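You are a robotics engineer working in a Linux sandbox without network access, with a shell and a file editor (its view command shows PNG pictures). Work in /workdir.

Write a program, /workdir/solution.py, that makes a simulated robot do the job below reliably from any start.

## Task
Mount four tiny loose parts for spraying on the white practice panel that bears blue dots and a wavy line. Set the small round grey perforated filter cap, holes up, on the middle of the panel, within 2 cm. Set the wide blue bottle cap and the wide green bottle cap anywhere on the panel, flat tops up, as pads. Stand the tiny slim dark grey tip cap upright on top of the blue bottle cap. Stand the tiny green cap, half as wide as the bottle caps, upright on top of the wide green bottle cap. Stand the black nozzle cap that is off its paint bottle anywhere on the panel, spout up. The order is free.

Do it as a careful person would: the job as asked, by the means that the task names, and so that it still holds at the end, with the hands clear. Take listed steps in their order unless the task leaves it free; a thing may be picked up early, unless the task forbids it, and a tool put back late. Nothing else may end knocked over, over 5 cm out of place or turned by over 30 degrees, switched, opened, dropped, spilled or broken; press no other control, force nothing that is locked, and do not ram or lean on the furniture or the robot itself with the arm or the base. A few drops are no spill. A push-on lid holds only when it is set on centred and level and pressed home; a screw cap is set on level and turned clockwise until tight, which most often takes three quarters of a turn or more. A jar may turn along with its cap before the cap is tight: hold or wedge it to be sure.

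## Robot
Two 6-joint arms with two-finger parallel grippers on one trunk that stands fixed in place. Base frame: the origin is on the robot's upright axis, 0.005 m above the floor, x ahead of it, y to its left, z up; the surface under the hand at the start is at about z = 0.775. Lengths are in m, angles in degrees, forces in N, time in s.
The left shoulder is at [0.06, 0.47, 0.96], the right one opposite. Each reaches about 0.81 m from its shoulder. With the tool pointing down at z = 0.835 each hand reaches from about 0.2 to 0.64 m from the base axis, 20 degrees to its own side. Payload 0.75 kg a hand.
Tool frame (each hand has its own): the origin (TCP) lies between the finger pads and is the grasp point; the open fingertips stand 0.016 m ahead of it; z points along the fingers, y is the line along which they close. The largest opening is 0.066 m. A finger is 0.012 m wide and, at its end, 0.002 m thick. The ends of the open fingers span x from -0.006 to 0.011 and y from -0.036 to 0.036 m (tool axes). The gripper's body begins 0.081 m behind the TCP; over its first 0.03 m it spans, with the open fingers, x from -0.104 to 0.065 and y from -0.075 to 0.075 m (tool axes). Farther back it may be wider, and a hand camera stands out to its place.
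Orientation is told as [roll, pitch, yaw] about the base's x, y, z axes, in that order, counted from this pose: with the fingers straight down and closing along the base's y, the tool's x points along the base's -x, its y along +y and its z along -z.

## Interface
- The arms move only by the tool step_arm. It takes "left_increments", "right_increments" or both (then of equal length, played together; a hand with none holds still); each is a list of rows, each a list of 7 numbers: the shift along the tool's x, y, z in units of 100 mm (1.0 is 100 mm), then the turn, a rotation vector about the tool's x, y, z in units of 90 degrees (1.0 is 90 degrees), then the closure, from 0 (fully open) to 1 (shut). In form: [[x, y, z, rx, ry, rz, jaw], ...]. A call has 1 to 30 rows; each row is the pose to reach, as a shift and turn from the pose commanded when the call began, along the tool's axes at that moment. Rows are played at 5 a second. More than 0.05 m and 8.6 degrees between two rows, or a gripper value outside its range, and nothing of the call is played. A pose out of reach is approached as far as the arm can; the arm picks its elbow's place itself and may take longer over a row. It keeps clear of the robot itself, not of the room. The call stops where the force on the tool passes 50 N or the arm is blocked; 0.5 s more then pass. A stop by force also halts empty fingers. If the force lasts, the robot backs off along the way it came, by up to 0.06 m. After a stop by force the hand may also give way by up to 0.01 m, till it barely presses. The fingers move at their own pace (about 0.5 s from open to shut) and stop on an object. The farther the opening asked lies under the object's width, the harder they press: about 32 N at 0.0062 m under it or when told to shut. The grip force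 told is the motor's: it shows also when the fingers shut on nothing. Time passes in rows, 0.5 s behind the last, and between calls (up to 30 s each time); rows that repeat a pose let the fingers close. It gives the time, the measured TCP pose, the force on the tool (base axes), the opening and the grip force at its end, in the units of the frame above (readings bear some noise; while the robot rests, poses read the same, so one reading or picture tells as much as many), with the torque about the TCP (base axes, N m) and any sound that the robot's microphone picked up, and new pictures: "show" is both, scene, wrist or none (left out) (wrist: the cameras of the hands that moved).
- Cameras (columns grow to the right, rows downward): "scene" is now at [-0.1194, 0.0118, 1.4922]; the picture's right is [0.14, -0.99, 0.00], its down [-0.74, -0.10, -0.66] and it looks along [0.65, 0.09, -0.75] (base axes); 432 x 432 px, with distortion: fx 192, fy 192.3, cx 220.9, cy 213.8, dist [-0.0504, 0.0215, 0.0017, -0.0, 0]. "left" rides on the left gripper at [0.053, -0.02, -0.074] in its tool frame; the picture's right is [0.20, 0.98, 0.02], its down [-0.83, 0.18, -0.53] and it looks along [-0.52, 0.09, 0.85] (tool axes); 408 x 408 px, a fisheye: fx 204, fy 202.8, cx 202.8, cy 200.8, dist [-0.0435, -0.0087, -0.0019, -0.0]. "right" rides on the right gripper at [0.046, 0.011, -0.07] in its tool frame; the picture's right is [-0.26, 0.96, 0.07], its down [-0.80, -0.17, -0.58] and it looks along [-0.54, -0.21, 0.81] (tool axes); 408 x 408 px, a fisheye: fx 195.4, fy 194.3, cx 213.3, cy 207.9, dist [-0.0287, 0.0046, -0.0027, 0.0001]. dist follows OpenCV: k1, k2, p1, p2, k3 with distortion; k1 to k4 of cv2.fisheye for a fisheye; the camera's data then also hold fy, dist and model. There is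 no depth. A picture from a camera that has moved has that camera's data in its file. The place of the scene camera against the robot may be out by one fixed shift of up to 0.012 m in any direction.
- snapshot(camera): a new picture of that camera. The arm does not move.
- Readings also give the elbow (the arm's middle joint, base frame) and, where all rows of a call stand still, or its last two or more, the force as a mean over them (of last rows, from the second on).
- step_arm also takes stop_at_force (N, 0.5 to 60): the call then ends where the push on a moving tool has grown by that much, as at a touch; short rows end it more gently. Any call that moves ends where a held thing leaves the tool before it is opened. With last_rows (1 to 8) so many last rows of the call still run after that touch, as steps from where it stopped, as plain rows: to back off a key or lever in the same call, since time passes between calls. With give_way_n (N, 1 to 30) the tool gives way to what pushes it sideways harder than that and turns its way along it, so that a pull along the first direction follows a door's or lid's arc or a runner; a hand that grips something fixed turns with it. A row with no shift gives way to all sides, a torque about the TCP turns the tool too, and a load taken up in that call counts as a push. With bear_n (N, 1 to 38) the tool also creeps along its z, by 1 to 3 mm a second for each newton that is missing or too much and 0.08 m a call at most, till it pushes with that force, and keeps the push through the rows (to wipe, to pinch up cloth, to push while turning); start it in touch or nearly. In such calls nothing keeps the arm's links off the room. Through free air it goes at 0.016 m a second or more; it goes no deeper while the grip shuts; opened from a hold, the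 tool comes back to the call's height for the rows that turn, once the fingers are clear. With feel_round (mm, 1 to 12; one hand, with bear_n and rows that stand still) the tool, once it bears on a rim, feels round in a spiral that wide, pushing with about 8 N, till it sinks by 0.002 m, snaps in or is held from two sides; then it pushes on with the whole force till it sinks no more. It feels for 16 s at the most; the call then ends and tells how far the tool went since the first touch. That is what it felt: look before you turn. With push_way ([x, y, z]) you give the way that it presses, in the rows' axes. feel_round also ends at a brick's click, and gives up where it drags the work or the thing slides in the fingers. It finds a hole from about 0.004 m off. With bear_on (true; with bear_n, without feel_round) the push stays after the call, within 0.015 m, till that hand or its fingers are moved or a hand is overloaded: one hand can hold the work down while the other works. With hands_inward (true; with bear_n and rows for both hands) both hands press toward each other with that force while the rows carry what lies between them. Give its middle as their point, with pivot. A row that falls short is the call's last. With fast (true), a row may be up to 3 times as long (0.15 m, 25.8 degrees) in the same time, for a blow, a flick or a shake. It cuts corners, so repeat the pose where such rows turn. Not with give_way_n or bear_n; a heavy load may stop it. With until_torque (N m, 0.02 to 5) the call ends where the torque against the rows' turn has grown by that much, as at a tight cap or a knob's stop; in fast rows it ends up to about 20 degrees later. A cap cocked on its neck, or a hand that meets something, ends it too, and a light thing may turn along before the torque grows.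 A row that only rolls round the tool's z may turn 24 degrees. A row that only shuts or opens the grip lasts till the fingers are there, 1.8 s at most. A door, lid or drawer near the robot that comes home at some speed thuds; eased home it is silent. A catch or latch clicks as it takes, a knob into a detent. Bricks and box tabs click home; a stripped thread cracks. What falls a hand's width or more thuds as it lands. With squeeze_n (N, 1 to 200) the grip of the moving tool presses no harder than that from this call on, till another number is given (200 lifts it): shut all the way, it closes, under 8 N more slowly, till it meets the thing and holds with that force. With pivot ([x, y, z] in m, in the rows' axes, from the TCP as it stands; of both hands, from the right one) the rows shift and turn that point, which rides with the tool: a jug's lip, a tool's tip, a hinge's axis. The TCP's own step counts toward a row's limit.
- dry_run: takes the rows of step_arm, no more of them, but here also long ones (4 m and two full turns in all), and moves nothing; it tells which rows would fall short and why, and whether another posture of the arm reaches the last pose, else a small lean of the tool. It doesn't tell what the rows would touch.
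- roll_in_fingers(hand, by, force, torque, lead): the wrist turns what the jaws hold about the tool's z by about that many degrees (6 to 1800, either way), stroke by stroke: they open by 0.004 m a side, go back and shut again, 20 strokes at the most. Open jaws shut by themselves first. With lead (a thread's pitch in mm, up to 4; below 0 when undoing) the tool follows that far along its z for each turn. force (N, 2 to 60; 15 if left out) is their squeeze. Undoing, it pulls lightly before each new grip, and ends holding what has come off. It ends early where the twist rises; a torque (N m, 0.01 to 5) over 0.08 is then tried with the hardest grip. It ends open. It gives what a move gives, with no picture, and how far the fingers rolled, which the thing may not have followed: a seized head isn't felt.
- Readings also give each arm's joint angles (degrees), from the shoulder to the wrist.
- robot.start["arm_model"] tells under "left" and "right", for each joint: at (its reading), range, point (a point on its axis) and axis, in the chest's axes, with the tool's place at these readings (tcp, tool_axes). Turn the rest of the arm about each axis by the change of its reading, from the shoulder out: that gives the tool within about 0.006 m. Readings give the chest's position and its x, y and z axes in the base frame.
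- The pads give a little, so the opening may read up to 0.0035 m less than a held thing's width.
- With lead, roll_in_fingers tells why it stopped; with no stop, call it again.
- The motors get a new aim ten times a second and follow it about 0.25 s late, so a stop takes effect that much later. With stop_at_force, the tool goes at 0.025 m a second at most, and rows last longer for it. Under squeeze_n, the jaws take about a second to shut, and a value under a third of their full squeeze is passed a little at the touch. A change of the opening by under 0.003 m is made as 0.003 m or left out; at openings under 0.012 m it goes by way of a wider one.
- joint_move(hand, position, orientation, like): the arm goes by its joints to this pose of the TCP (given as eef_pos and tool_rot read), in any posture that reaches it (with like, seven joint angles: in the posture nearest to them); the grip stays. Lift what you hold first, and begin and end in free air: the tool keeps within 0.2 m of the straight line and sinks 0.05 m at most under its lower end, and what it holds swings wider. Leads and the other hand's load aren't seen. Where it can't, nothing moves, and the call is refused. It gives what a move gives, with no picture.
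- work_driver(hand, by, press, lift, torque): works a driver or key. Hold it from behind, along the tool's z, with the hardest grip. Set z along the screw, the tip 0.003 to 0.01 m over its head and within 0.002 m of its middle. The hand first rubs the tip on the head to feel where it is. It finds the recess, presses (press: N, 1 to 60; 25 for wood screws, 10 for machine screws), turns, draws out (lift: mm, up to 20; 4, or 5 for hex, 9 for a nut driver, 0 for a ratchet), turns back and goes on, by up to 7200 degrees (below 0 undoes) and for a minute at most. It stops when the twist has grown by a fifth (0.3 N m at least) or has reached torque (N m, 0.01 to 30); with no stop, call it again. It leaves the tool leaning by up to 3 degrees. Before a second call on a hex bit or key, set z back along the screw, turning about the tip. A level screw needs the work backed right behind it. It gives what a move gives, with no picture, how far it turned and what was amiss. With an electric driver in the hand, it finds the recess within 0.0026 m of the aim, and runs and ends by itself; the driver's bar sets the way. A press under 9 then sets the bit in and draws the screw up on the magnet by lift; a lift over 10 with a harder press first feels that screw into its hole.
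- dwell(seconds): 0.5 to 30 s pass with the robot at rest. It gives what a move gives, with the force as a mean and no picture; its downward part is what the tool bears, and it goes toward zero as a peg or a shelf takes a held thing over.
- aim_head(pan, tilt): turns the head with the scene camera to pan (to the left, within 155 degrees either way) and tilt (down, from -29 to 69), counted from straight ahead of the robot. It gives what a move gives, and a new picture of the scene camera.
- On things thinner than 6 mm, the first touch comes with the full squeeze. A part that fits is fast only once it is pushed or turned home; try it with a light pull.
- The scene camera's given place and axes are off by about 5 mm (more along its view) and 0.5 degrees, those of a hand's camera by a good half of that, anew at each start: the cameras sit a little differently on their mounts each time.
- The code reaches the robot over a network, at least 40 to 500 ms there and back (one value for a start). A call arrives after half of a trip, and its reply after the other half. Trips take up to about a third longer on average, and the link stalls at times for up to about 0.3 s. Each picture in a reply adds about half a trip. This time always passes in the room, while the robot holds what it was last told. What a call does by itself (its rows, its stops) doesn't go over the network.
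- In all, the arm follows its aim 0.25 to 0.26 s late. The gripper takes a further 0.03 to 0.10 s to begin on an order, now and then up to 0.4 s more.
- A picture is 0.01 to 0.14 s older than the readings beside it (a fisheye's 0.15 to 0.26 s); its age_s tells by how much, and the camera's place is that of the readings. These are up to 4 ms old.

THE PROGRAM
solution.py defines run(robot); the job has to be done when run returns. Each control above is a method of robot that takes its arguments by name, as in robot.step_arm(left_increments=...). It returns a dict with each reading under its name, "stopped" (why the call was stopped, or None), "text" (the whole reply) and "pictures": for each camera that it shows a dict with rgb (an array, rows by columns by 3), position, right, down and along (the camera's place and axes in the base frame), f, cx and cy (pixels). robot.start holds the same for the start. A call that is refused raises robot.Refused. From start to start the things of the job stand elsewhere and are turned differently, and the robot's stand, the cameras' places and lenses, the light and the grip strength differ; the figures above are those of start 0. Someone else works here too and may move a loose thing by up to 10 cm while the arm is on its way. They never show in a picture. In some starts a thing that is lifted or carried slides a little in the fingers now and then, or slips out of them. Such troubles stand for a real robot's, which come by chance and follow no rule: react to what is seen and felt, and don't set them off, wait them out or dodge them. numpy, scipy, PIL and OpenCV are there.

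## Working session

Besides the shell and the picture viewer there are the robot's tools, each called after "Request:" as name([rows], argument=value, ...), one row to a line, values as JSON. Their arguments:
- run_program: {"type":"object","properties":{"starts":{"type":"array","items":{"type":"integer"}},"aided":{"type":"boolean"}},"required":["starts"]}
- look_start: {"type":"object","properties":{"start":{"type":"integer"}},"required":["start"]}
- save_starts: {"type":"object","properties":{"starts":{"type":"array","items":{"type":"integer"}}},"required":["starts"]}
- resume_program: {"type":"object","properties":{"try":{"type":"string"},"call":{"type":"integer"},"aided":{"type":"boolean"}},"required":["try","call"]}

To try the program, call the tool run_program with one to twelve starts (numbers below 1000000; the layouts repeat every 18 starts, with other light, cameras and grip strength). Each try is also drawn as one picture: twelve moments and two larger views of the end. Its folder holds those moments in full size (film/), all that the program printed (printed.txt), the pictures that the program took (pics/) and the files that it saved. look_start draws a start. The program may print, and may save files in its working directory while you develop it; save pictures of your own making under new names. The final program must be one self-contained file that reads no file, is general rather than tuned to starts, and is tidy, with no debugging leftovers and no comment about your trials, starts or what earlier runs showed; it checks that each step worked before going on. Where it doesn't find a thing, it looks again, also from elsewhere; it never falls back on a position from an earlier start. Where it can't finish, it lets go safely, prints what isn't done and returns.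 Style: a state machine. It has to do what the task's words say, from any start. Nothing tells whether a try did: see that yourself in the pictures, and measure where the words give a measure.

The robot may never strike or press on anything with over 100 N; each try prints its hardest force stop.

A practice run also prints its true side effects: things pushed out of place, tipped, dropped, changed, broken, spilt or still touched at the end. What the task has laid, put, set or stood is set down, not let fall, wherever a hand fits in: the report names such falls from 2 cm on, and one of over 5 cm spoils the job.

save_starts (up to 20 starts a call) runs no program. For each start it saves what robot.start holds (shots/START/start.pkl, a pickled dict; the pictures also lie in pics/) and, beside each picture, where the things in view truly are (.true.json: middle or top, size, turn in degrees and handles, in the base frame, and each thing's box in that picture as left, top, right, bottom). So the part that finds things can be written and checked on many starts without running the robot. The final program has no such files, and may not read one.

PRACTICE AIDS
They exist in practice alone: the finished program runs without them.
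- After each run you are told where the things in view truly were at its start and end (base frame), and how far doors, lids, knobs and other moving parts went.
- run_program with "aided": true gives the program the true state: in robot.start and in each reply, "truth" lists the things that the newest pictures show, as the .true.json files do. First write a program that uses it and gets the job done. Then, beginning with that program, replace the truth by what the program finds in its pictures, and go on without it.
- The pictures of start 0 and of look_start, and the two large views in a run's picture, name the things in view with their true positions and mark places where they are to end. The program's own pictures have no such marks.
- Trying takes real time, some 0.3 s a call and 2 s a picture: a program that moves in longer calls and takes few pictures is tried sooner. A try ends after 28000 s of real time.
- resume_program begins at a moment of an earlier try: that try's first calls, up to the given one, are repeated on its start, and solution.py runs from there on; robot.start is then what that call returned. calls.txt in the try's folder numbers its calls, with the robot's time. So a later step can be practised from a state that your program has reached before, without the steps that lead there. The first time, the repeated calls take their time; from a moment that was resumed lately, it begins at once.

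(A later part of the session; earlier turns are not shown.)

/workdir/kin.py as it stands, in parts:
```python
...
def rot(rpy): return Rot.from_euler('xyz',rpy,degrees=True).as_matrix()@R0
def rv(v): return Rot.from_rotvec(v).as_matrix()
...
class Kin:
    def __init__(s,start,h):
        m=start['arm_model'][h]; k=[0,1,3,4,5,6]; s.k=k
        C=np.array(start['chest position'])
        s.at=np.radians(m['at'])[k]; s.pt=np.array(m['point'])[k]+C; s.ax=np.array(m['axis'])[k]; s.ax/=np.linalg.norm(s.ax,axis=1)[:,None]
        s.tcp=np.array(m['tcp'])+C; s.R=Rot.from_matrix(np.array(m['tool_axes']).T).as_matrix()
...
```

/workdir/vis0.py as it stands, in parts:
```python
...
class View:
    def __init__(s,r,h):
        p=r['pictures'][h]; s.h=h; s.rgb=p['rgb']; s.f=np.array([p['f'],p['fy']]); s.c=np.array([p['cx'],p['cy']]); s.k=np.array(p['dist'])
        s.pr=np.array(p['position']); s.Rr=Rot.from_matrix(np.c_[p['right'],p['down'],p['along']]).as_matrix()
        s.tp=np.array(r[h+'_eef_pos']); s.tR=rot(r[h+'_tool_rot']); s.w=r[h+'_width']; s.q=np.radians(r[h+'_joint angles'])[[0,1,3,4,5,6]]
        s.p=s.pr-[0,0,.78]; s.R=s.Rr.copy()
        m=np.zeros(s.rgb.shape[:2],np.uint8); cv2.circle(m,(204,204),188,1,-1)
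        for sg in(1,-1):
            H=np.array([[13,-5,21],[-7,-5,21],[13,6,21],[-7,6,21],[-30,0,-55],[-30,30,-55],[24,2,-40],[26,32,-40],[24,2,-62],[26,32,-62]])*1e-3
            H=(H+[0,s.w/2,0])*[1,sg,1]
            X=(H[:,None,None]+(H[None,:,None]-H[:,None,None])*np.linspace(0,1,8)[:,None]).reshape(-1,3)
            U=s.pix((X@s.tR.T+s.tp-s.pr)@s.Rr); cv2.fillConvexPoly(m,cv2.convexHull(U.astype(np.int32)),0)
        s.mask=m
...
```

Request:
run_program(starts=[19,20,21,22,23,24,25,26,27,28,29,31], aided=true)

```text
start 19: the program ran to its end; ended at 26 s after 13 calls; force stops 0; side effects: none; picture: runs/007_start19/film.png
truly, at the start (base frame, m): filter cap middle [0.353, -0.212, 0.791], turned 47.0 degrees; practice panel middle [0.274, -0.052, 0.789], turned 74.0 degrees; bottle cap middle [0.473, -0.211, 0.795], turned -66.0 degrees; bottle cap middle [0.463, 0.182, 0.795], turned -94.0 degrees; small tip cap middle [0.379, -0.325, 0.797], turned -22.0 degrees; spare green cap middle [0.281, 0.124, 0.794], turned 111.0 degrees; nozzle cap middle [0.394, 0.17, 0.804], turned -104.0 degrees; airbrush needle stop middle [0.577, -0.381, 0.793], turned to 0.0 degrees (shut 0.0, open 360.0); airbrush middle [0.572, -0.446, 0.796], turned -83.0 degrees; nozzle cap middle [0.711, -0.423, 0.927], turned -89.0 degrees; air hose middle [0.611, 0.017, 0.796]; used cotton swab middle [0.606, 0.11, 0.789], turned -85.0 degrees; detail brush middle [0.649, -0.457, 0.79], turned 171.0 degrees
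truly, at the end (base frame, m): filter cap middle [0.353, -0.212, 0.791], turned 47.0 degrees; practice panel middle [0.274, -0.052, 0.789], turned 74.0 degrees; bottle cap middle [0.473, -0.211, 0.795], turned -66.0 degrees; bottle cap middle [0.463, 0.182, 0.795], turned -94.0 degrees; small tip cap middle [0.384, -0.233, 0.797], turned -22.0 degrees; spare green cap middle [0.281, 0.124, 0.794], turned 111.0 degrees; nozzle cap middle [0.394, 0.17, 0.804], turned -104.0 degrees; airbrush needle stop middle [0.577, -0.381, 0.793], turned to 0.0 degrees (shut 0.0, open 360.0); used cotton swab middle [0.606, 0.11, 0.789], turned -85.0 degrees; airbrush air button middle [0.6, -0.434, 0.797], slid to -0.0 (shut 0.0, open 0.002); airbrush middle [0.572, -0.446, 0.796], turned -83.0 degrees; air hose middle [0.611, 0.017, 0.796]; mixing cup middle [0.58, 0.319, 0.807], turned -74.0 degrees; paper towel middle [0.731, -0.203, 0.789], its own corners [[0.694, -0.088, 0.792], [0.651, -0.291, 0.794], [0.768, -0.317, 0.793], [0.811, -0.115, 0.797]], 100% lying open; detail brush middle [0.649, -0.457, 0.79], turned 171.0 degrees; round squeeze bottle middle [0.711, -0.423, 0.852], turned -89.0 degrees
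truly, parts that move: airbrush needle stop turns from 0 (shut) to 360 (open) degrees: 0 at the start, 0 to 0 on the way, 0 at the end; airbrush paint lever turns from 0 (shut) to 22 (open) degrees: -0 at the start, -0 to -0 on the way, -0 at the end; airbrush air button slides from 0 (shut) to 2 (open) mm: -0 at the start, -0 to -0 on the way, -0 at the end

start 20: the program ran to its end; ended at 31 s after 13 calls; force stops 0; side effects: none; picture: runs/007_start20/film.png
truly, at the start (base frame, m): filter cap middle [0.406, -0.165, 0.777], turned 11.0 degrees; practice panel middle [0.321, 0.037, 0.774], turned -175.0 degrees; bottle cap middle [0.468, -0.157, 0.78], turned -93.0 degrees; bottle cap middle [0.454, 0.239, 0.78], turned -134.0 degrees; small tip cap middle [0.228, -0.063, 0.782], turned 138.0 degrees; spare green cap middle [0.308, 0.254, 0.779], turned 10.0 degrees; nozzle cap middle [0.39, 0.228, 0.789], turned -78.0 degrees; mixing cup middle [0.587, 0.376, 0.793], turned -51.0 degrees; air hose middle [0.64, 0.074, 0.781]; kitchen roll middle [0.351, 0.63, 0.893], turned 51.0 degrees; airbrush needle stop middle [0.571, -0.318, 0.778], turned to 0.0 degrees (shut 0.0, open 360.0); used paper wad middle [0.744, 0.302, 0.786]; mixing cup middle [0.716, 0.429, 0.793], turned -120.0 degrees; measuring jug middle [0.689, 0.548, 0.83], turned -65.0 degrees; airbrush middle [0.565, -0.383, 0.781], turned -83.0 degrees
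truly, at the end (base frame, m): filter cap middle [0.406, -0.165, 0.777], turned 11.0 degrees; practice panel middle [0.321, 0.037, 0.774], turned -175.0 degrees; bottle cap middle [0.468, -0.157, 0.78], turned -93.0 degrees; bottle cap middle [0.454, 0.239, 0.78], turned -134.0 degrees; spare green cap middle [0.308, 0.254, 0.779], turned 10.0 degrees; nozzle cap middle [0.39, 0.228, 0.789], turned -78.0 degrees; airbrush needle stop middle [0.571, -0.318, 0.778], turned to 0.0 degrees (shut 0.0, open 360.0); airbrush air button middle [0.593, -0.371, 0.782], slid to -0.0 (shut 0.0, open 0.002); airbrush middle [0.565, -0.383, 0.781], turned -83.0 degrees; mixing cup middle [0.587, 0.376, 0.793], turned -51.0 degrees; used cotton swab middle [0.601, 0.173, 0.774], turned -85.0 degrees; paper towel middle [0.725, -0.14, 0.774], its own corners [[0.688, -0.026, 0.777], [0.644, -0.229, 0.779], [0.761, -0.255, 0.778], [0.805, -0.053, 0.782]], 100% lying open; detail brush middle [0.642, -0.394, 0.775], turned 170.0 degrees; air hose middle [0.64, 0.074, 0.781]; round squeeze bottle middle [0.704, -0.36, 0.837], turned -89.0 degrees; nozzle cap middle [0.704, -0.36, 0.912], turned -89.0 degrees
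truly, parts that move: airbrush needle stop turns from 0 (shut) to 360 (open) degrees: 0 at the start, 0 to 0 on the way, 0 at the end; airbrush air button slides from 0 (shut) to 2 (open) mm: -0 at the start, -0 to -0 on the way, -0 at the end

start 21: the program ran to its end; ended at 26 s after 12 calls; force stops 0; side effects: none; picture: runs/007_start21/film.png
truly, at the start (base frame, m): filter cap middle [0.357, -0.065, 0.777], turned -106.0 degrees; practice panel middle [0.325, 0.066, 0.774], turned 73.0 degrees; bottle cap middle [0.525, -0.136, 0.781], turned -68.0 degrees; bottle cap middle [0.479, 0.251, 0.781], turned -115.0 degrees; small tip cap middle [0.452, -0.129, 0.783], turned 162.0 degrees; spare green cap middle [0.407, 0.172, 0.779], turned -22.0 degrees; nozzle cap middle [0.403, 0.23, 0.789], turned -42.0 degrees; air hose middle [0.662, 0.101, 0.781]; airbrush needle stop middle [0.648, -0.294, 0.778], turned to 0.0 degrees (shut 0.0, open 360.0); kitchen roll middle [0.455, 0.547, 0.88], turned 59.0 degrees
truly, at the end (base frame, m): filter cap middle [0.357, -0.065, 0.777], turned -106.0 degrees; practice panel middle [0.325, 0.066, 0.774], turned 73.0 degrees; bottle cap middle [0.525, -0.136, 0.781], turned -68.0 degrees; bottle cap middle [0.479, 0.251, 0.781], turned -115.0 degrees; small tip cap middle [0.452, -0.129, 0.783], turned 162.0 degrees; spare green cap middle [0.407, 0.172, 0.779], turned -22.0 degrees; nozzle cap middle [0.403, 0.23, 0.789], turned -42.0 degrees; used cotton swab middle [0.635, 0.198, 0.774], turned -80.0 degrees; airbrush needle stop middle [0.648, -0.294, 0.778], turned to 0.0 degrees (shut 0.0, open 360.0); mixing cup middle [0.635, 0.4, 0.793], turned -100.0 degrees; air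 hose middle [0.662, 0.101, 0.781]; airbrush air button middle [0.675, -0.344, 0.782], slid to -0.0 (shut 0.0, open 0.002); airbrush middle [0.649, -0.359, 0.781], turned -78.0 degrees; kitchen roll middle [0.455, 0.547, 0.88], turned 59.0 degrees; paper towel middle [0.786, -0.103, 0.774], its own corners [[0.74, 0.008, 0.778], [0.714, -0.198, 0.779], [0.833, -0.214, 0.778], [0.858, -0.009, 0.782]], 100% lying open; measuring jug middle [0.605, 0.526, 0.831], turned -42.0 degrees
truly, parts that move: airbrush needle stop turns from 0 (shut) to 360 (open) degrees: 0 at the start, 0 to 0 on the way, 0 at the end; airbrush air button slides from 0 (shut) to 2 (open) mm: -0 at the start, -0 to -0 on the way, -0 at the end

start 22: the program ran to its end; ended at 29 s after 12 calls; force stops 0; side effects: none; picture: runs/007_start22/film.png
truly, at the start (base frame, m): filter cap middle [0.369, -0.183, 0.782], turned 108.0 degrees; practice panel middle [0.328, 0.014, 0.779], turned -92.0 degrees; bottle cap middle [0.51, -0.169, 0.786], turned -50.0 degrees; bottle cap middle [0.485, 0.207, 0.786], turned -142.0 degrees; small tip cap middle [0.405, -0.105, 0.788], turned -26.0 degrees; spare green cap middle [0.403, 0.108, 0.784], turned 116.0 degrees; nozzle cap middle [0.415, 0.215, 0.794], turned -93.0 degrees; used cotton swab middle [0.629, 0.166, 0.78], turned -80.0 degrees; air hose middle [0.655, 0.06, 0.787]; mixing cup middle [0.578, 0.403, 0.798], turned -78.0 degrees
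truly, at the end (base frame, m): filter cap middle [0.369, -0.183, 0.782], turned 108.0 degrees; practice panel middle [0.328, 0.014, 0.779], turned -92.0 degrees; bottle cap middle [0.51, -0.169, 0.786], turned -50.0 degrees; bottle cap middle [0.485, 0.207, 0.786], turned -142.0 degrees; small tip cap middle [0.405, -0.105, 0.788], turned -26.0 degrees; nozzle cap middle [0.415, 0.215, 0.794], turned -93.0 degrees; used cotton swab middle [0.629, 0.166, 0.78], turned -80.0 degrees; mixing cup middle [0.578, 0.403, 0.798], turned -78.0 degrees; air hose middle [0.655, 0.06, 0.787]; airbrush needle stop middle [0.639, -0.327, 0.783], turned to 0.0 degrees (shut 0.0, open 360.0); used paper wad middle [0.76, 0.306, 0.791]; measuring jug middle [0.642, 0.495, 0.836], turned -76.0 degrees; mixing cup middle [0.738, 0.396, 0.798], turned -51.0 degrees; kitchen roll middle [0.49, 0.58, 0.9], turned -23.0 degrees; paper towel middle [0.778, -0.137, 0.78], its own corners [[0.732, -0.026, 0.783], [0.705, -0.232, 0.784], [0.824, -0.248, 0.783], [0.851, -0.043, 0.787]], 100% lying open; sponge middle [0.786, 0.077, 0.794]
truly, parts that move: airbrush needle stop turns from 0 (shut) to 360 (open) degrees: 0 at the start, 0 to 0 on the way, 0 at the end; airbrush air button slides from 0 (shut) to 2 (open) mm: -0 at the start, -0 to -0 on the way, -0 at the end

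start 23: the program ran to its end; ended at 28 s after 13 calls; force stops 0; side effects: none; picture: runs/007_start23/film.png
truly, at the start (base frame, m): filter cap middle [0.517, -0.256, 0.784], turned -38.0 degrees; practice panel middle [0.381, 0.027, 0.782], turned -128.0 degrees; bottle cap middle [0.508, -0.167, 0.788], turned -50.0 degrees; bottle cap middle [0.489, 0.211, 0.788], turned -118.0 degrees; small tip cap middle [0.442, -0.22, 0.79], turned 46.0 degrees; spare green cap middle [0.325, 0.249, 0.787], turned -101.0 degrees; nozzle cap middle [0.418, 0.225, 0.797], turned -49.0 degrees; used cotton swab middle [0.64, 0.16, 0.782], turned -84.0 degrees; airbrush needle stop middle [0.625, -0.332, 0.786], turned to 0.0 degrees (shut 0.0, open 360.0); mixing cup middle [0.6, 0.379, 0.8], turned -43.0 degrees; air hose middle [0.659, 0.067, 0.789]; airbrush middle [0.621, -0.398, 0.789], turned -81.0 degrees; nozzle cap middle [0.76, -0.37, 0.92], turned -87.0 degrees; detail brush middle [0.699, -0.406, 0.783], turned 172.0 degrees
truly, at the end (base frame, m): filter cap middle [0.517, -0.256, 0.784], turned -38.0 degrees; practice panel middle [0.381, 0.027, 0.782], turned -128.0 degrees; bottle cap middle [0.508, -0.167, 0.788], turned -50.0 degrees; bottle cap middle [0.489, 0.211, 0.788], turned -118.0 degrees; small tip cap middle [0.442, -0.22, 0.79], turned 46.0 degrees; spare green cap middle [0.325, 0.249, 0.787], turned -101.0 degrees; nozzle cap middle [0.418, 0.225, 0.797], turned -49.0 degrees; airbrush needle stop middle [0.625, -0.332, 0.786], turned to 0.0 degrees (shut 0.0, open 360.0); airbrush air button middle [0.648, -0.384, 0.79], slid to -0.0 (shut 0.0, open 0.002); airbrush middle [0.621, -0.398, 0.789], turned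 -81.0 degrees; detail brush middle [0.699, -0.406, 0.783], turned 172.0 degrees; round squeeze bottle middle [0.76, -0.37, 0.845], turned -87.0 degrees; nozzle cap middle [0.76, -0.37, 0.92], turned -87.0 degrees; paper towel middle [0.774, -0.15, 0.782], its own corners [[0.733, -0.037, 0.785], [0.696, -0.241, 0.787], [0.813, -0.263, 0.786], [0.851, -0.06, 0.79]], 100% lying open; cleaning pot lid middle [0.715, -0.506, 0.837], turned -28.0 degrees; cleaning pot middle [0.722, -0.494, 0.811], turned -28.0 degrees
truly, parts that move: airbrush needle stop turns from 0 (shut) to 360 (open) degrees: 0 at the start, 0 to 0 on the way, 0 at the end; airbrush air button slides from 0 (shut) to 2 (open) mm: -0 at the start, -0 to -0 on the way, -0 at the end

start 24: the program ran to its end; ended at 27 s after 13 calls; force stops 0; side effects: none; picture: runs/007_start24/film.png
truly, at the start (base frame, m): filter cap middle [0.501, -0.26, 0.776], turned 55.0 degrees; practice panel middle [0.444, 0.044, 0.773], turned -35.0 degrees; bottle cap middle [0.54, -0.17, 0.779], turned -113.0 degrees; bottle cap middle [0.544, 0.216, 0.779], turned -107.0 degrees; small tip cap middle [0.444, -0.143, 0.781], turned -136.0 degrees; spare green cap middle [0.477, 0.31, 0.778], turned 131.0 degrees; nozzle cap middle [0.472, 0.216, 0.788], turned -143.0 degrees; kitchen roll middle [0.526, 0.566, 0.884], turned -174.0 degrees
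truly, at the end (base frame, m): filter cap middle [0.501, -0.26, 0.776], turned 55.0 degrees; practice panel middle [0.444, 0.044, 0.773], turned -35.0 degrees; bottle cap middle [0.54, -0.17, 0.779], turned -113.0 degrees; bottle cap middle [0.544, 0.216, 0.779], turned -107.0 degrees; small tip cap middle [0.444, -0.143, 0.781], turned -136.0 degrees; spare green cap middle [0.477, 0.31, 0.778], turned 131.0 degrees; nozzle cap middle [0.472, 0.216, 0.788], turned -143.0 degrees; airbrush needle stop middle [0.654, -0.333, 0.777], turned to 0.0 degrees (shut 0.0, open 360.0); airbrush middle [0.648, -0.398, 0.78], turned -83.0 degrees; kitchen roll middle [0.526, 0.566, 0.884], turned -174.0 degrees; detail brush middle [0.725, -0.409, 0.774], turned 170.0 degrees; used cotton swab middle [0.687, 0.158, 0.773], turned -86.0 degrees; measuring jug middle [0.692, 0.509, 0.829], turned -31.0 degrees; round squeeze bottle middle [0.787, -0.375, 0.836], turned -89.0 degrees; nozzle cap middle [0.787, -0.375, 0.911], turned -89.0 degrees; cleaning pot lid middle [0.738, -0.493, 0.828], turned -89.0 degrees
truly, parts that move: airbrush needle stop turns from 0 (shut) to 360 (open) degrees: 0 at the start, 0 to 0 on the way, 0 at the end; airbrush air button slides from 0 (shut) to 2 (open) mm: -0 at the start, -0 to -0 on the way, -0 at the end

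start 25: the program ran to its end; ended at 27 s after 13 calls; force stops 0; side effects: none; picture: runs/007_start25/film.png
truly, at the start (base frame, m): filter cap middle [0.491, -0.319, 0.782], turned -3.0 degrees; practice panel middle [0.416, -0.016, 0.779], turned -27.0 degrees; bottle cap middle [0.55, -0.181, 0.785], turned -109.0 degrees; bottle cap middle [0.562, 0.195, 0.785], turned -110.0 degrees; small tip cap middle [0.526, -0.226, 0.787], turned 27.0 degrees; spare green cap middle [0.42, 0.137, 0.784], turned 116.0 degrees; nozzle cap middle [0.498, 0.203, 0.794], turned -133.0 degrees; airbrush needle stop middle [0.649, -0.36, 0.783], turned to 0.0 degrees (shut 0.0, open 360.0); kitchen roll middle [0.544, 0.444, 0.884], turned -96.0 degrees; airbrush middle [0.641, -0.425, 0.786], turned -85.0 degrees; used cotton swab middle [0.7, 0.13, 0.779], turned -88.0 degrees
truly, at the end (base frame, m): filter cap middle [0.491, -0.319, 0.782], turned -3.0 degrees; practice panel middle [0.416, -0.016, 0.779], turned -27.0 degrees; bottle cap middle [0.55, -0.181, 0.785], turned -109.0 degrees; bottle cap middle [0.562, 0.195, 0.785], turned -110.0 degrees; spare green cap middle [0.42, 0.137, 0.784], turned 116.0 degrees; nozzle cap middle [0.498, 0.203, 0.794], turned -133.0 degrees; airbrush needle stop middle [0.649, -0.36, 0.783], turned to 0.0 degrees (shut 0.0, open 360.0); airbrush middle [0.641, -0.425, 0.786], turned -85.0 degrees; detail brush middle [0.718, -0.439, 0.78], turned 168.0 degrees; used cotton swab middle [0.7, 0.13, 0.779], turned -88.0 degrees; round squeeze bottle middle [0.781, -0.408, 0.842], turned -92.0 degrees; cleaning pot lid middle [0.723, -0.53, 0.834], turned -51.0 degrees; nozzle cap middle [0.781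, -0.408, 0.917], turned -92.0 degrees; cleaning pot middle [0.734, -0.521, 0.809], turned -51.0 degrees; kitchen roll middle [0.544, 0.444, 0.884], turned -96.0 degrees; mixing cup middle [0.674, 0.356, 0.798], turned -43.0 degrees
truly, parts that move: airbrush needle stop turns from 0 (shut) to 360 (open) degrees: 0 at the start, 0 to 0 on the way, 0 at the end; airbrush air button slides from 0 (shut) to 2 (open) mm: -0 at the start, -0 to -0 on the way, -0 at the end

start 26: the program ran to its end; ended at 28 s after 12 calls; force stops 0; side effects: none; picture: runs/007_start26/film.png
truly, at the start (base frame, m): filter cap middle [0.497, -0.104, 0.781], turned -71.0 degrees; practice panel middle [0.401, 0.076, 0.778], turned -43.0 degrees; bottle cap middle [0.506, -0.181, 0.785], turned -108.0 degrees; bottle cap middle [0.524, 0.21, 0.785], turned -139.0 degrees; small tip cap middle [0.395, -0.079, 0.787], turned 55.0 degrees; spare green cap middle [0.378, 0.282, 0.783], turned 84.0 degrees; nozzle cap middle [0.464, 0.209, 0.793], turned -68.0 degrees; mixing cup middle [0.686, 0.388, 0.797], turned -95.0 degrees; air hose middle [0.655, 0.037, 0.785]; airbrush needle stop middle [0.606, -0.354, 0.782], turned to 0.0 degrees (shut 0.0, open 360.0)
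truly, at the end (base frame, m): filter cap middle [0.497, -0.104, 0.781], turned -71.0 degrees; practice panel middle [0.401, 0.076, 0.778], turned -43.0 degrees; bottle cap middle [0.506, -0.181, 0.785], turned -108.0 degrees; bottle cap middle [0.524, 0.21, 0.785], turned -139.0 degrees; small tip cap middle [0.395, -0.079, 0.787], turned 55.0 degrees; spare green cap middle [0.378, 0.282, 0.783], turned 84.0 degrees; nozzle cap middle [0.464, 0.209, 0.793], turned -68.0 degrees; air hose middle [0.655, 0.037, 0.785]; airbrush needle stop middle [0.606, -0.354, 0.782], turned to 0.0 degrees (shut 0.0, open 360.0); used cotton swab middle [0.665, 0.135, 0.778], turned -89.0 degrees; paper towel middle [0.771, -0.186, 0.778], its own corners [[0.74, -0.069, 0.782], [0.685, -0.269, 0.783], [0.8, -0.302, 0.782], [0.855, -0.103, 0.786]], 100% lying open; mixing cup middle [0.686, 0.388, 0.797], turned -95.0 degrees; sponge middle [0.808, 0.024, 0.793]; airbrush middle [0.597, -0.419, 0.785], turned -86.0 degrees; paint mixer shaft middle [0.847, -0.217, 0.788], turned to 0.0 degrees (shut 0.0, open 360.0); round squeeze bottle middle [0.738, -0.404, 0.841], turned -92.0 degrees
truly, parts that move: airbrush needle stop turns from 0 (shut) to 360 (open) degrees: 0 at the start, 0 to 0 on the way, 0 at the end; airbrush air button slides from 0 (shut) to 2 (open) mm: -0 at the start, -0 to -0 on the way, -0 at the end; paint mixer shaft turns from 0 (shut) to 360 (open) degrees: 0 at the start, 0 to 0 on the way, 0 at the end

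start 27: the program ran to its end; ended at 28 s after 13 calls; force stops 0; side effects: none; picture: runs/007_start27/film.png
truly, at the start (base frame, m): filter cap middle [0.411, -0.241, 0.79], turned 137.0 degrees; practice panel middle [0.332, -0.094, 0.787], turned 127.0 degrees; bottle cap middle [0.492, -0.244, 0.794], turned -60.0 degrees; bottle cap middle [0.524, 0.149, 0.794], turned -82.0 degrees; small tip cap middle [0.269, -0.245, 0.796], turned -42.0 degrees; spare green cap middle [0.411, 0.064, 0.792], turned -106.0 degrees; nozzle cap middle [0.461, 0.152, 0.802], turned -103.0 degrees; airbrush needle stop middle [0.587, -0.417, 0.792], turned to 0.0 degrees (shut 0.0, open 360.0)
truly, at the end (base frame, m): filter cap middle [0.411, -0.241, 0.79], turned 137.0 degrees; practice panel middle [0.332, -0.094, 0.787], turned 127.0 degrees; bottle cap middle [0.492, -0.244, 0.794], turned -60.0 degrees; bottle cap middle [0.524, 0.149, 0.794], turned -82.0 degrees; spare green cap middle [0.411, 0.064, 0.792], turned -106.0 degrees; nozzle cap middle [0.461, 0.152, 0.802], turned -103.0 degrees; airbrush needle stop middle [0.587, -0.417, 0.792], turned to 0.0 degrees (shut 0.0, open 360.0); used cotton swab middle [0.661, 0.07, 0.788], turned -90.0 degrees; air hose middle [0.692, -0.028, 0.795]; airbrush air button middle [0.604, -0.471, 0.796], slid to -0.0 (shut 0.0, open 0.002); airbrush middle [0.575, -0.482, 0.795], turned -88.0 degrees; paper towel middle [0.756, -0.254, 0.788], its own corners [[0.73, -0.136, 0.791], [0.668, -0.335, 0.792], [0.782, -0.371, 0.791], [0.843, -0.174, 0.796]], 100% lying open; detail brush middle [0.652, -0.499, 0.789], turned 165.0 degrees; round squeeze bottle middle [0.716, -0.471, 0.85],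 turned -94.0 degrees; mixing cup middle [0.691, 0.333, 0.806], turned -48.0 degrees; nozzle cap middle [0.716, -0.471, 0.926], turned -94.0 degrees
truly, parts that move: airbrush needle stop turns from 0 (shut) to 360 (open) degrees: 0 at the start, 0 to 0 on the way, 0 at the end; airbrush air button slides from 0 (shut) to 2 (open) mm: -0 at the start, -0 to -0 on the way, -0 at the end

start 28: the program ran to its end; ended at 27 s after 13 calls; force stops 0; side effects: none; picture: runs/007_start28/film.png
truly, at the start (base frame, m): filter cap middle [0.464, -0.279, 0.786], turned 136.0 degrees; practice panel middle [0.443, 0.029, 0.783], turned 24.0 degrees; bottle cap middle [0.506, -0.212, 0.79], turned -84.0 degrees; bottle cap middle [0.513, 0.171, 0.79], turned -76.0 degrees; small tip cap middle [0.4, -0.312, 0.792], turned 87.0 degrees; spare green cap middle [0.321, 0.038, 0.788], turned 43.0 degrees; nozzle cap middle [0.436, 0.163, 0.798], turned -127.0 degrees; used cotton swab middle [0.657, 0.099, 0.784], turned -88.0 degrees; air hose middle [0.671, -0.004, 0.791]; mixing cup middle [0.63, 0.341, 0.802], turned -85.0 degrees; kitchen roll middle [0.508, 0.52, 0.9], turned 148.0 degrees
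truly, at the end (base frame, m): filter cap middle [0.464, -0.279, 0.786], turned 136.0 degrees; practice panel middle [0.443, 0.029, 0.783], turned 24.0 degrees; bottle cap middle [0.506, -0.212, 0.79], turned -84.0 degrees; bottle cap middle [0.513, 0.171, 0.79], turned -76.0 degrees; small tip cap middle [0.4, -0.312, 0.792], turned 87.0 degrees; spare green cap middle [0.321, 0.038, 0.788], turned 43.0 degrees; nozzle cap middle [0.436, 0.163, 0.798], turned -127.0 degrees; airbrush needle stop middle [0.601, -0.391, 0.788], turned to 0.0 degrees (shut 0.0, open 360.0); airbrush middle [0.593, -0.455, 0.791], turned -86.0 degrees; round squeeze bottle middle [0.733, -0.439, 0.846], turned -92.0 degrees; paper towel middle [0.764, -0.221, 0.784], its own corners [[0.733, -0.105, 0.787], [0.679, -0.305, 0.788], [0.795, -0.337, 0.787], [0.849, -0.138, 0.792]], 100% lying open; nozzle cap middle [0.733, -0.439, 0.922], turned -92.0 degrees; cleaning pot lid middle [0.664, -0.558, 0.839], turned -63.0 degrees; used cotton swab middle [0.657, 0.099, 0.784], turned -88.0 degrees; cleaning pot middle [0.677, -0.551, 0.813], turned -63.0 degrees; air hose middle [0.671, -0.004, 0.791]
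truly, parts that move: airbrush needle stop turns from 0 (shut) to 360 (open) degrees: 0 at the start, 0 to 0 on the way, 0 at the end; airbrush air button slides from 0 (shut) to 2 (open) mm: -0 at the start, -0 to -0 on the way, -0 at the end

start 29: the program ran to its end; ended at 27 s after 13 calls; force stops 0; side effects: none; picture: runs/007_start29/film.png
truly, at the start (base frame, m): filter cap middle [0.506, -0.171, 0.785], turned -102.0 degrees; practice panel middle [0.43, 0.038, 0.782], turned 33.0 degrees; bottle cap middle [0.535, -0.216, 0.789], turned -101.0 degrees; bottle cap middle [0.513, 0.17, 0.789], turned -56.0 degrees; small tip cap middle [0.372, -0.279, 0.791], turned -28.0 degrees; spare green cap middle [0.361, 0.203, 0.787], turned 141.0 degrees; nozzle cap middle [0.43, 0.172, 0.797], turned -130.0 degrees; airbrush needle stop middle [0.647, -0.372, 0.786], turned to 0.0 degrees (shut 0.0, open 360.0); kitchen roll middle [0.484, 0.515, 0.896], turned -12.0 degrees; airbrush middle [0.644, -0.438, 0.789], turned -81.0 degrees
truly, at the end (base frame, m): filter cap middle [0.506, -0.171, 0.785], turned -102.0 degrees; practice panel middle [0.43, 0.038, 0.782], turned 33.0 degrees; bottle cap middle [0.535, -0.216, 0.789], turned -101.0 degrees; bottle cap middle [0.513, 0.17, 0.789], turned -56.0 degrees; small tip cap middle [0.372, -0.279, 0.791], turned -28.0 degrees; spare green cap middle [0.361, 0.203, 0.787], turned 141.0 degrees; nozzle cap middle [0.43, 0.172, 0.797], turned -130.0 degrees; airbrush needle stop middle [0.647, -0.372, 0.786], turned to 0.0 degrees (shut 0.0, open 360.0); air hose middle [0.68, 0.021, 0.789]; paper towel middle [0.794, -0.189, 0.782], its own corners [[0.753, -0.076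, 0.786], [0.717, -0.28, 0.787], [0.835, -0.302, 0.786], [0.871, -0.098, 0.79]], 100% lying open; airbrush air button middle [0.671, -0.424, 0.79], slid to -0.0 (shut 0.0, open 0.002); airbrush middle [0.644, -0.438, 0.789], turned -81.0 degrees; used cotton swab middle [0.659, 0.12, 0.782], turned -83.0 degrees; mixing cup middle [0.651, 0.37, 0.801], turned -120.0 degrees; kitchen roll middle [0.484, 0.515, 0.896], turned -12.0 degrees; detail brush middle [0.722, -0.446, 0.783], turned 172.0 degrees
truly, parts that move: airbrush needle stop turns from 0 (shut) to 360 (open) degrees: 0 at the start, 0 to 0 on the way, 0 at the end; airbrush air button slides from 0 (shut) to 2 (open) mm: -0 at the start, -0 to -0 on the way, -0 at the end

start 31: the program ran to its end; ended at 32 s after 12 calls; force stops 0; side effects: none; picture: runs/007_start31/film.png
truly, at the start (base frame, m): filter cap middle [0.324, -0.228, 0.793], turned 92.0 degrees; practice panel middle [0.432, 0.078, 0.79], turned 1.0 degrees; bottle cap middle [0.498, -0.171, 0.797], turned -118.0 degrees; bottle cap middle [0.482, 0.206, 0.797], turned -101.0 degrees; small tip cap middle [0.327, -0.045, 0.799], turned -8.0 degrees; spare green cap middle [0.284, 0.314, 0.795], turned -17.0 degrees; nozzle cap middle [0.414, 0.201, 0.805], turned -139.0 degrees; air hose middle [0.657, 0.051, 0.797]; used cotton swab middle [0.628, 0.146, 0.79], turned -84.0 degrees; airbrush needle stop middle [0.605, -0.346, 0.794], turned to 0.0 degrees (shut 0.0, open 360.0); mixing cup middle [0.601, 0.412, 0.809], turned -71.0 degrees
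truly, at the end (base frame, m): filter cap middle [0.324, -0.228, 0.793], turned 92.0 degrees; practice panel middle [0.432, 0.078, 0.79], turned 1.0 degrees; bottle cap middle [0.498, -0.171, 0.797], turned -118.0 degrees; bottle cap middle [0.482, 0.206, 0.797], turned -101.0 degrees; spare green cap middle [0.284, 0.314, 0.795], turned -17.0 degrees; nozzle cap middle [0.414, 0.201, 0.805], turned -139.0 degrees; airbrush needle stop middle [0.605, -0.346, 0.794], turned to 0.0 degrees (shut 0.0, open 360.0); mixing cup middle [0.601, 0.412, 0.809], turned -71.0 degrees; airbrush middle [0.601, -0.411, 0.797], turned -82.0 degrees; used cotton swab middle [0.628, 0.146, 0.79], turned -84.0 degrees; detail brush middle [0.678, -0.421, 0.791], turned 171.0 degrees; measuring jug middle [0.618, 0.552, 0.847], turned -41.0 degrees; air hose middle [0.657, 0.051, 0.797]; paper towel middle [0.757, -0.165, 0.79], its own corners [[0.718, -0.051, 0.794], [0.677, -0.255, 0.795], [0.795, -0.279, 0.794], [0.835, -0.077, 0.798]], 100% lying open; round squeeze bottle middle [0.74, -0.385, 0.853], turned -88.0 degrees; nozzle cap middle [0.74, -0.385, 0.929], turned -88.0 degrees
truly, parts that move: airbrush needle stop turns from 0 (shut) to 360 (open) degrees: 0 at the start, 0 to 0 on the way, 0 at the end; airbrush air button slides from 0 (shut) to 2 (open) mm: -0 at the start, -0 to -0 on the way, -0 at the end
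```

```bash
cd /workdir
cat > a3.py <<'E'
from kin import *
import pickle,cv2,glob
from scipy.ndimage import map_coordinates,gaussian_filter1d
np.set_printoptions(precision=2,suppress=True,linewidth=200)
def proj(p,X):
    r=np.hypot(X[...,0],X[...,1]);t=np.arctan2(r,X[...,2]);k=p['dist']
    td=t*(1+k[0]*t**2+k[1]*t**4+k[2]*t**6+k[3]*t**8)
    return np.stack([p['cx']+p['f']*td*X[...,0]/r,p['cy']+p['fy']*td*X[...,1]/r],-1)
def mount(r,h):
    p=r['pictures'][h];R=rot(r[h+'_tool_rot']);return p,R.T@(p['position']-r[h+'_eef_pos']),R.T@np.c_[p['right'],p['down'],p['along']]
M=np.array([7.57,-.3,15.3, -1.2,-.4,15., -17.69,3.69,-38.23, 9.2,-0.48,16., 17.84,18.08,-26.9]).reshape(5,3)*1e-3
SEG=[(0,1,np.linspace(.25,.75,6)),(1,2,np.linspace(.05,.9,24)),(4,3,np.linspace(.2,.93,20))]
def outline(M,w):
    X=np.vstack([M[a]+(M[b]-M[a])*t[:,None] for a,b,t in SEG])+[0,w/2,0];T=np.vstack([np.tile(M[b]-M[a],(len(t),1)) for a,b,t in SEG])
    return np.vstack([X,X*[1,-1,1]]),np.vstack([T,-T*[1,-1,1]])
D=[];n=0
for f in sorted(glob.glob('runs/007*/log.pkl')):
    log=pickle.load(open(f,'rb'))
    for h in('left','right'):
        sv=[r for t,c,r in log if t[:2]=='sv'];ms=[mount(r,h) for r in sv];c=np.mean([m[1] for m in ms],0);Rc=np.mean([m[2] for m in ms],0)
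        D.append([ms[0][0],c,Rc,np.mean([m[0]['rgb'].mean(2) for m in ms],0).astype(np.float32),np.mean([r[h+'_width'] for r in sv]),n])
        r=[r for t,_,r in log if t=='jaw'][0]
        D.append([ms[0][0],c,Rc,r['pictures'][h]['rgb'].mean(2).astype(np.float32),r[h+'_width'],n]);n+=1
print([r['left_width'] for t,_,r in log],np.std([m[1] for m in ms],0)*1000)
for s_ in range(58):
    r=pickle.load(open(f'shots/{s_}/start.pkl','rb'))
    if 19<=s_<=31:continue
    for h in('left','right'):
        p,c,Rc=mount(r,h);D.append([p,c,Rc,p['rgb'].astype(np.float32).mean(2),r[h+'_width'],n]);n+=1
TT=np.zeros((n,6))
def pj(d,X,t): return proj(d[0],(X-d[1]-t[:3])@rv(t[3:])@d[2])
def edges(d,M,R):
    G=d[3];t=TT[d[5]];X,T=outline(M,d[4]);U=pj(d,X,t);V=pj(d,X+T*.01,t)-U;V/=np.linalg.norm(V,axis=1)[:,None];N=np.c_[-V[:,1],V[:,0]]
    k=np.arange(-R-2,R+2.01,.1);S=U[:,None]+N[:,None]*k[:,None]
    I=np.mean([map_coordinates(G,[S[...,1]+V[:,1:]*a,S[...,0]+V[:,:1]*a],order=1,mode='nearest') for a in(-1,0,1)],0);g=gaussian_filter1d(I,7,axis=1,order=1)
    i=np.argmax(g[:,20:-20],1)+20
    return U+N*k[i][:,None],N
gs=np.stack(np.meshgrid(*[np.arange(-.010,.0101,.001)]*3),-1).reshape(-1,3)
for d in D:
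    p,c,Rc,G,w,i=d
    if w<.06:continue
    X,T=outline(M,w);_,N=edges(d,M,2)
    L=cv2.GaussianBlur(np.log(G+8),(0,0),1.5);gx=cv2.Sobel(L,-1,1,0)/8;gy=cv2.Sobel(L,-1,0,1)/8
    U=proj(p,(X-c-gs[:,None])@Rc).astype(np.float32)
    sc=np.clip(cv2.remap(gx,U,None,1)*N[:,0]+cv2.remap(gy,U,None,1)*N[:,1],-.2,.2).mean(1);TT[i,:3]=gs[np.argmax(sc)]
for it,R in enumerate((4,3,2,2)):
    Es=[edges(d,M,R) for d in D]
    def res(x,d,E):
        X,_=outline(x[:15].reshape(5,3),d[4]);r=((pj(d,X,x[15:])-E[0])*E[1]).sum(1)
        if d[4]<.06:r[(X[:,1]*d[1][1]>0)]=0
        return r
    for _ in range(4):
        N=15+6*n;H=np.zeros((N,N));b=np.zeros(N);al=[]
        for d,E in zip(D,Es):
            i=d[5];x=np.r_[M.ravel(),TT[i]];r0=res(x,d,E);J=np.array([(res(x+e,d,E)-r0)/1e-6 for e in np.eye(21)*1e-6]).T
            W=1/(1+(r0/.5)**2)/.7**2;ix=np.r_[0:15,15+6*i:21+6*i];H[np.ix_(ix,ix)]+=J.T@(J*W[:,None]);b[ix]-=J.T@(W*r0);al.append(r0)
        w=np.tile(1/np.array([.0025]*3+[.004]*3)**2,n);ix=np.arange(15,N);H[ix,ix]+=w;b[ix]-=TT.ravel()*w
        for k in(0,8,11,14):H[k,k]+=1e14
        dx=np.linalg.solve(H,b);M=M+dx[:15].reshape(5,3);TT+=dx[15:].reshape(-1,6)
    T=TT*1000
    print((M*1000).ravel(),np.median(np.abs(al)).round(3),T[::2].mean(0),T[1::2].mean(0),T.std(0))
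E
python3 a3.py
```

```text
[0.066, 0.066, 0.066, 0.066, 0.066, 0.066, 0.066, 0.066, 0.033, 0.0099, 0.0658, 0.0658, 0.0658] [0.14 0.25 0.13]
[  7.57   0.09  16.52  -1.47  -0.02  16.36 -20.81   5.24 -38.23   8.34   2.24  16.    17.08  20.51 -26.9 ] 0.085 [-0.23  1.19  0.57 -1.05  0.48 -0.91] [ 0.2   0.19 -0.37 -0.61 -0.46  0.35] [2.57 1.86 2.91 2.14 1.59 2.77]
[  7.57   0.1   16.48  -1.46  -0.02  16.28 -20.88   5.28 -38.23   8.35   2.17  16.    17.05  20.5  -26.9 ] 0.091 [-0.22  1.18  0.49 -1.11  0.56 -0.94] [ 0.22  0.19 -0.45 -0.6  -0.55  0.28] [2.58 1.86 2.91 2.2  1.63 2.96]
[  7.57   0.1   16.49  -1.46  -0.01  16.27 -20.85   5.27 -38.23   8.35   2.17  16.    17.06  20.47 -26.9 ] 0.097 [-0.22  1.18  0.49 -1.09  0.54 -0.96] [ 0.22  0.19 -0.46 -0.6  -0.54  0.29] [2.57 1.86 2.9  2.22 1.63 3.  ]
[  7.57   0.1   16.47  -1.46  -0.02  16.27 -20.85   5.27 -38.23   8.36   2.15  16.    17.06  20.48 -26.9 ] 0.098 [-0.22  1.18  0.49 -1.09  0.55 -0.96] [ 0.22  0.2  -0.46 -0.59 -0.55  0.3 ] [2.57 1.87 2.9  2.23 1.62 3.  ]
```

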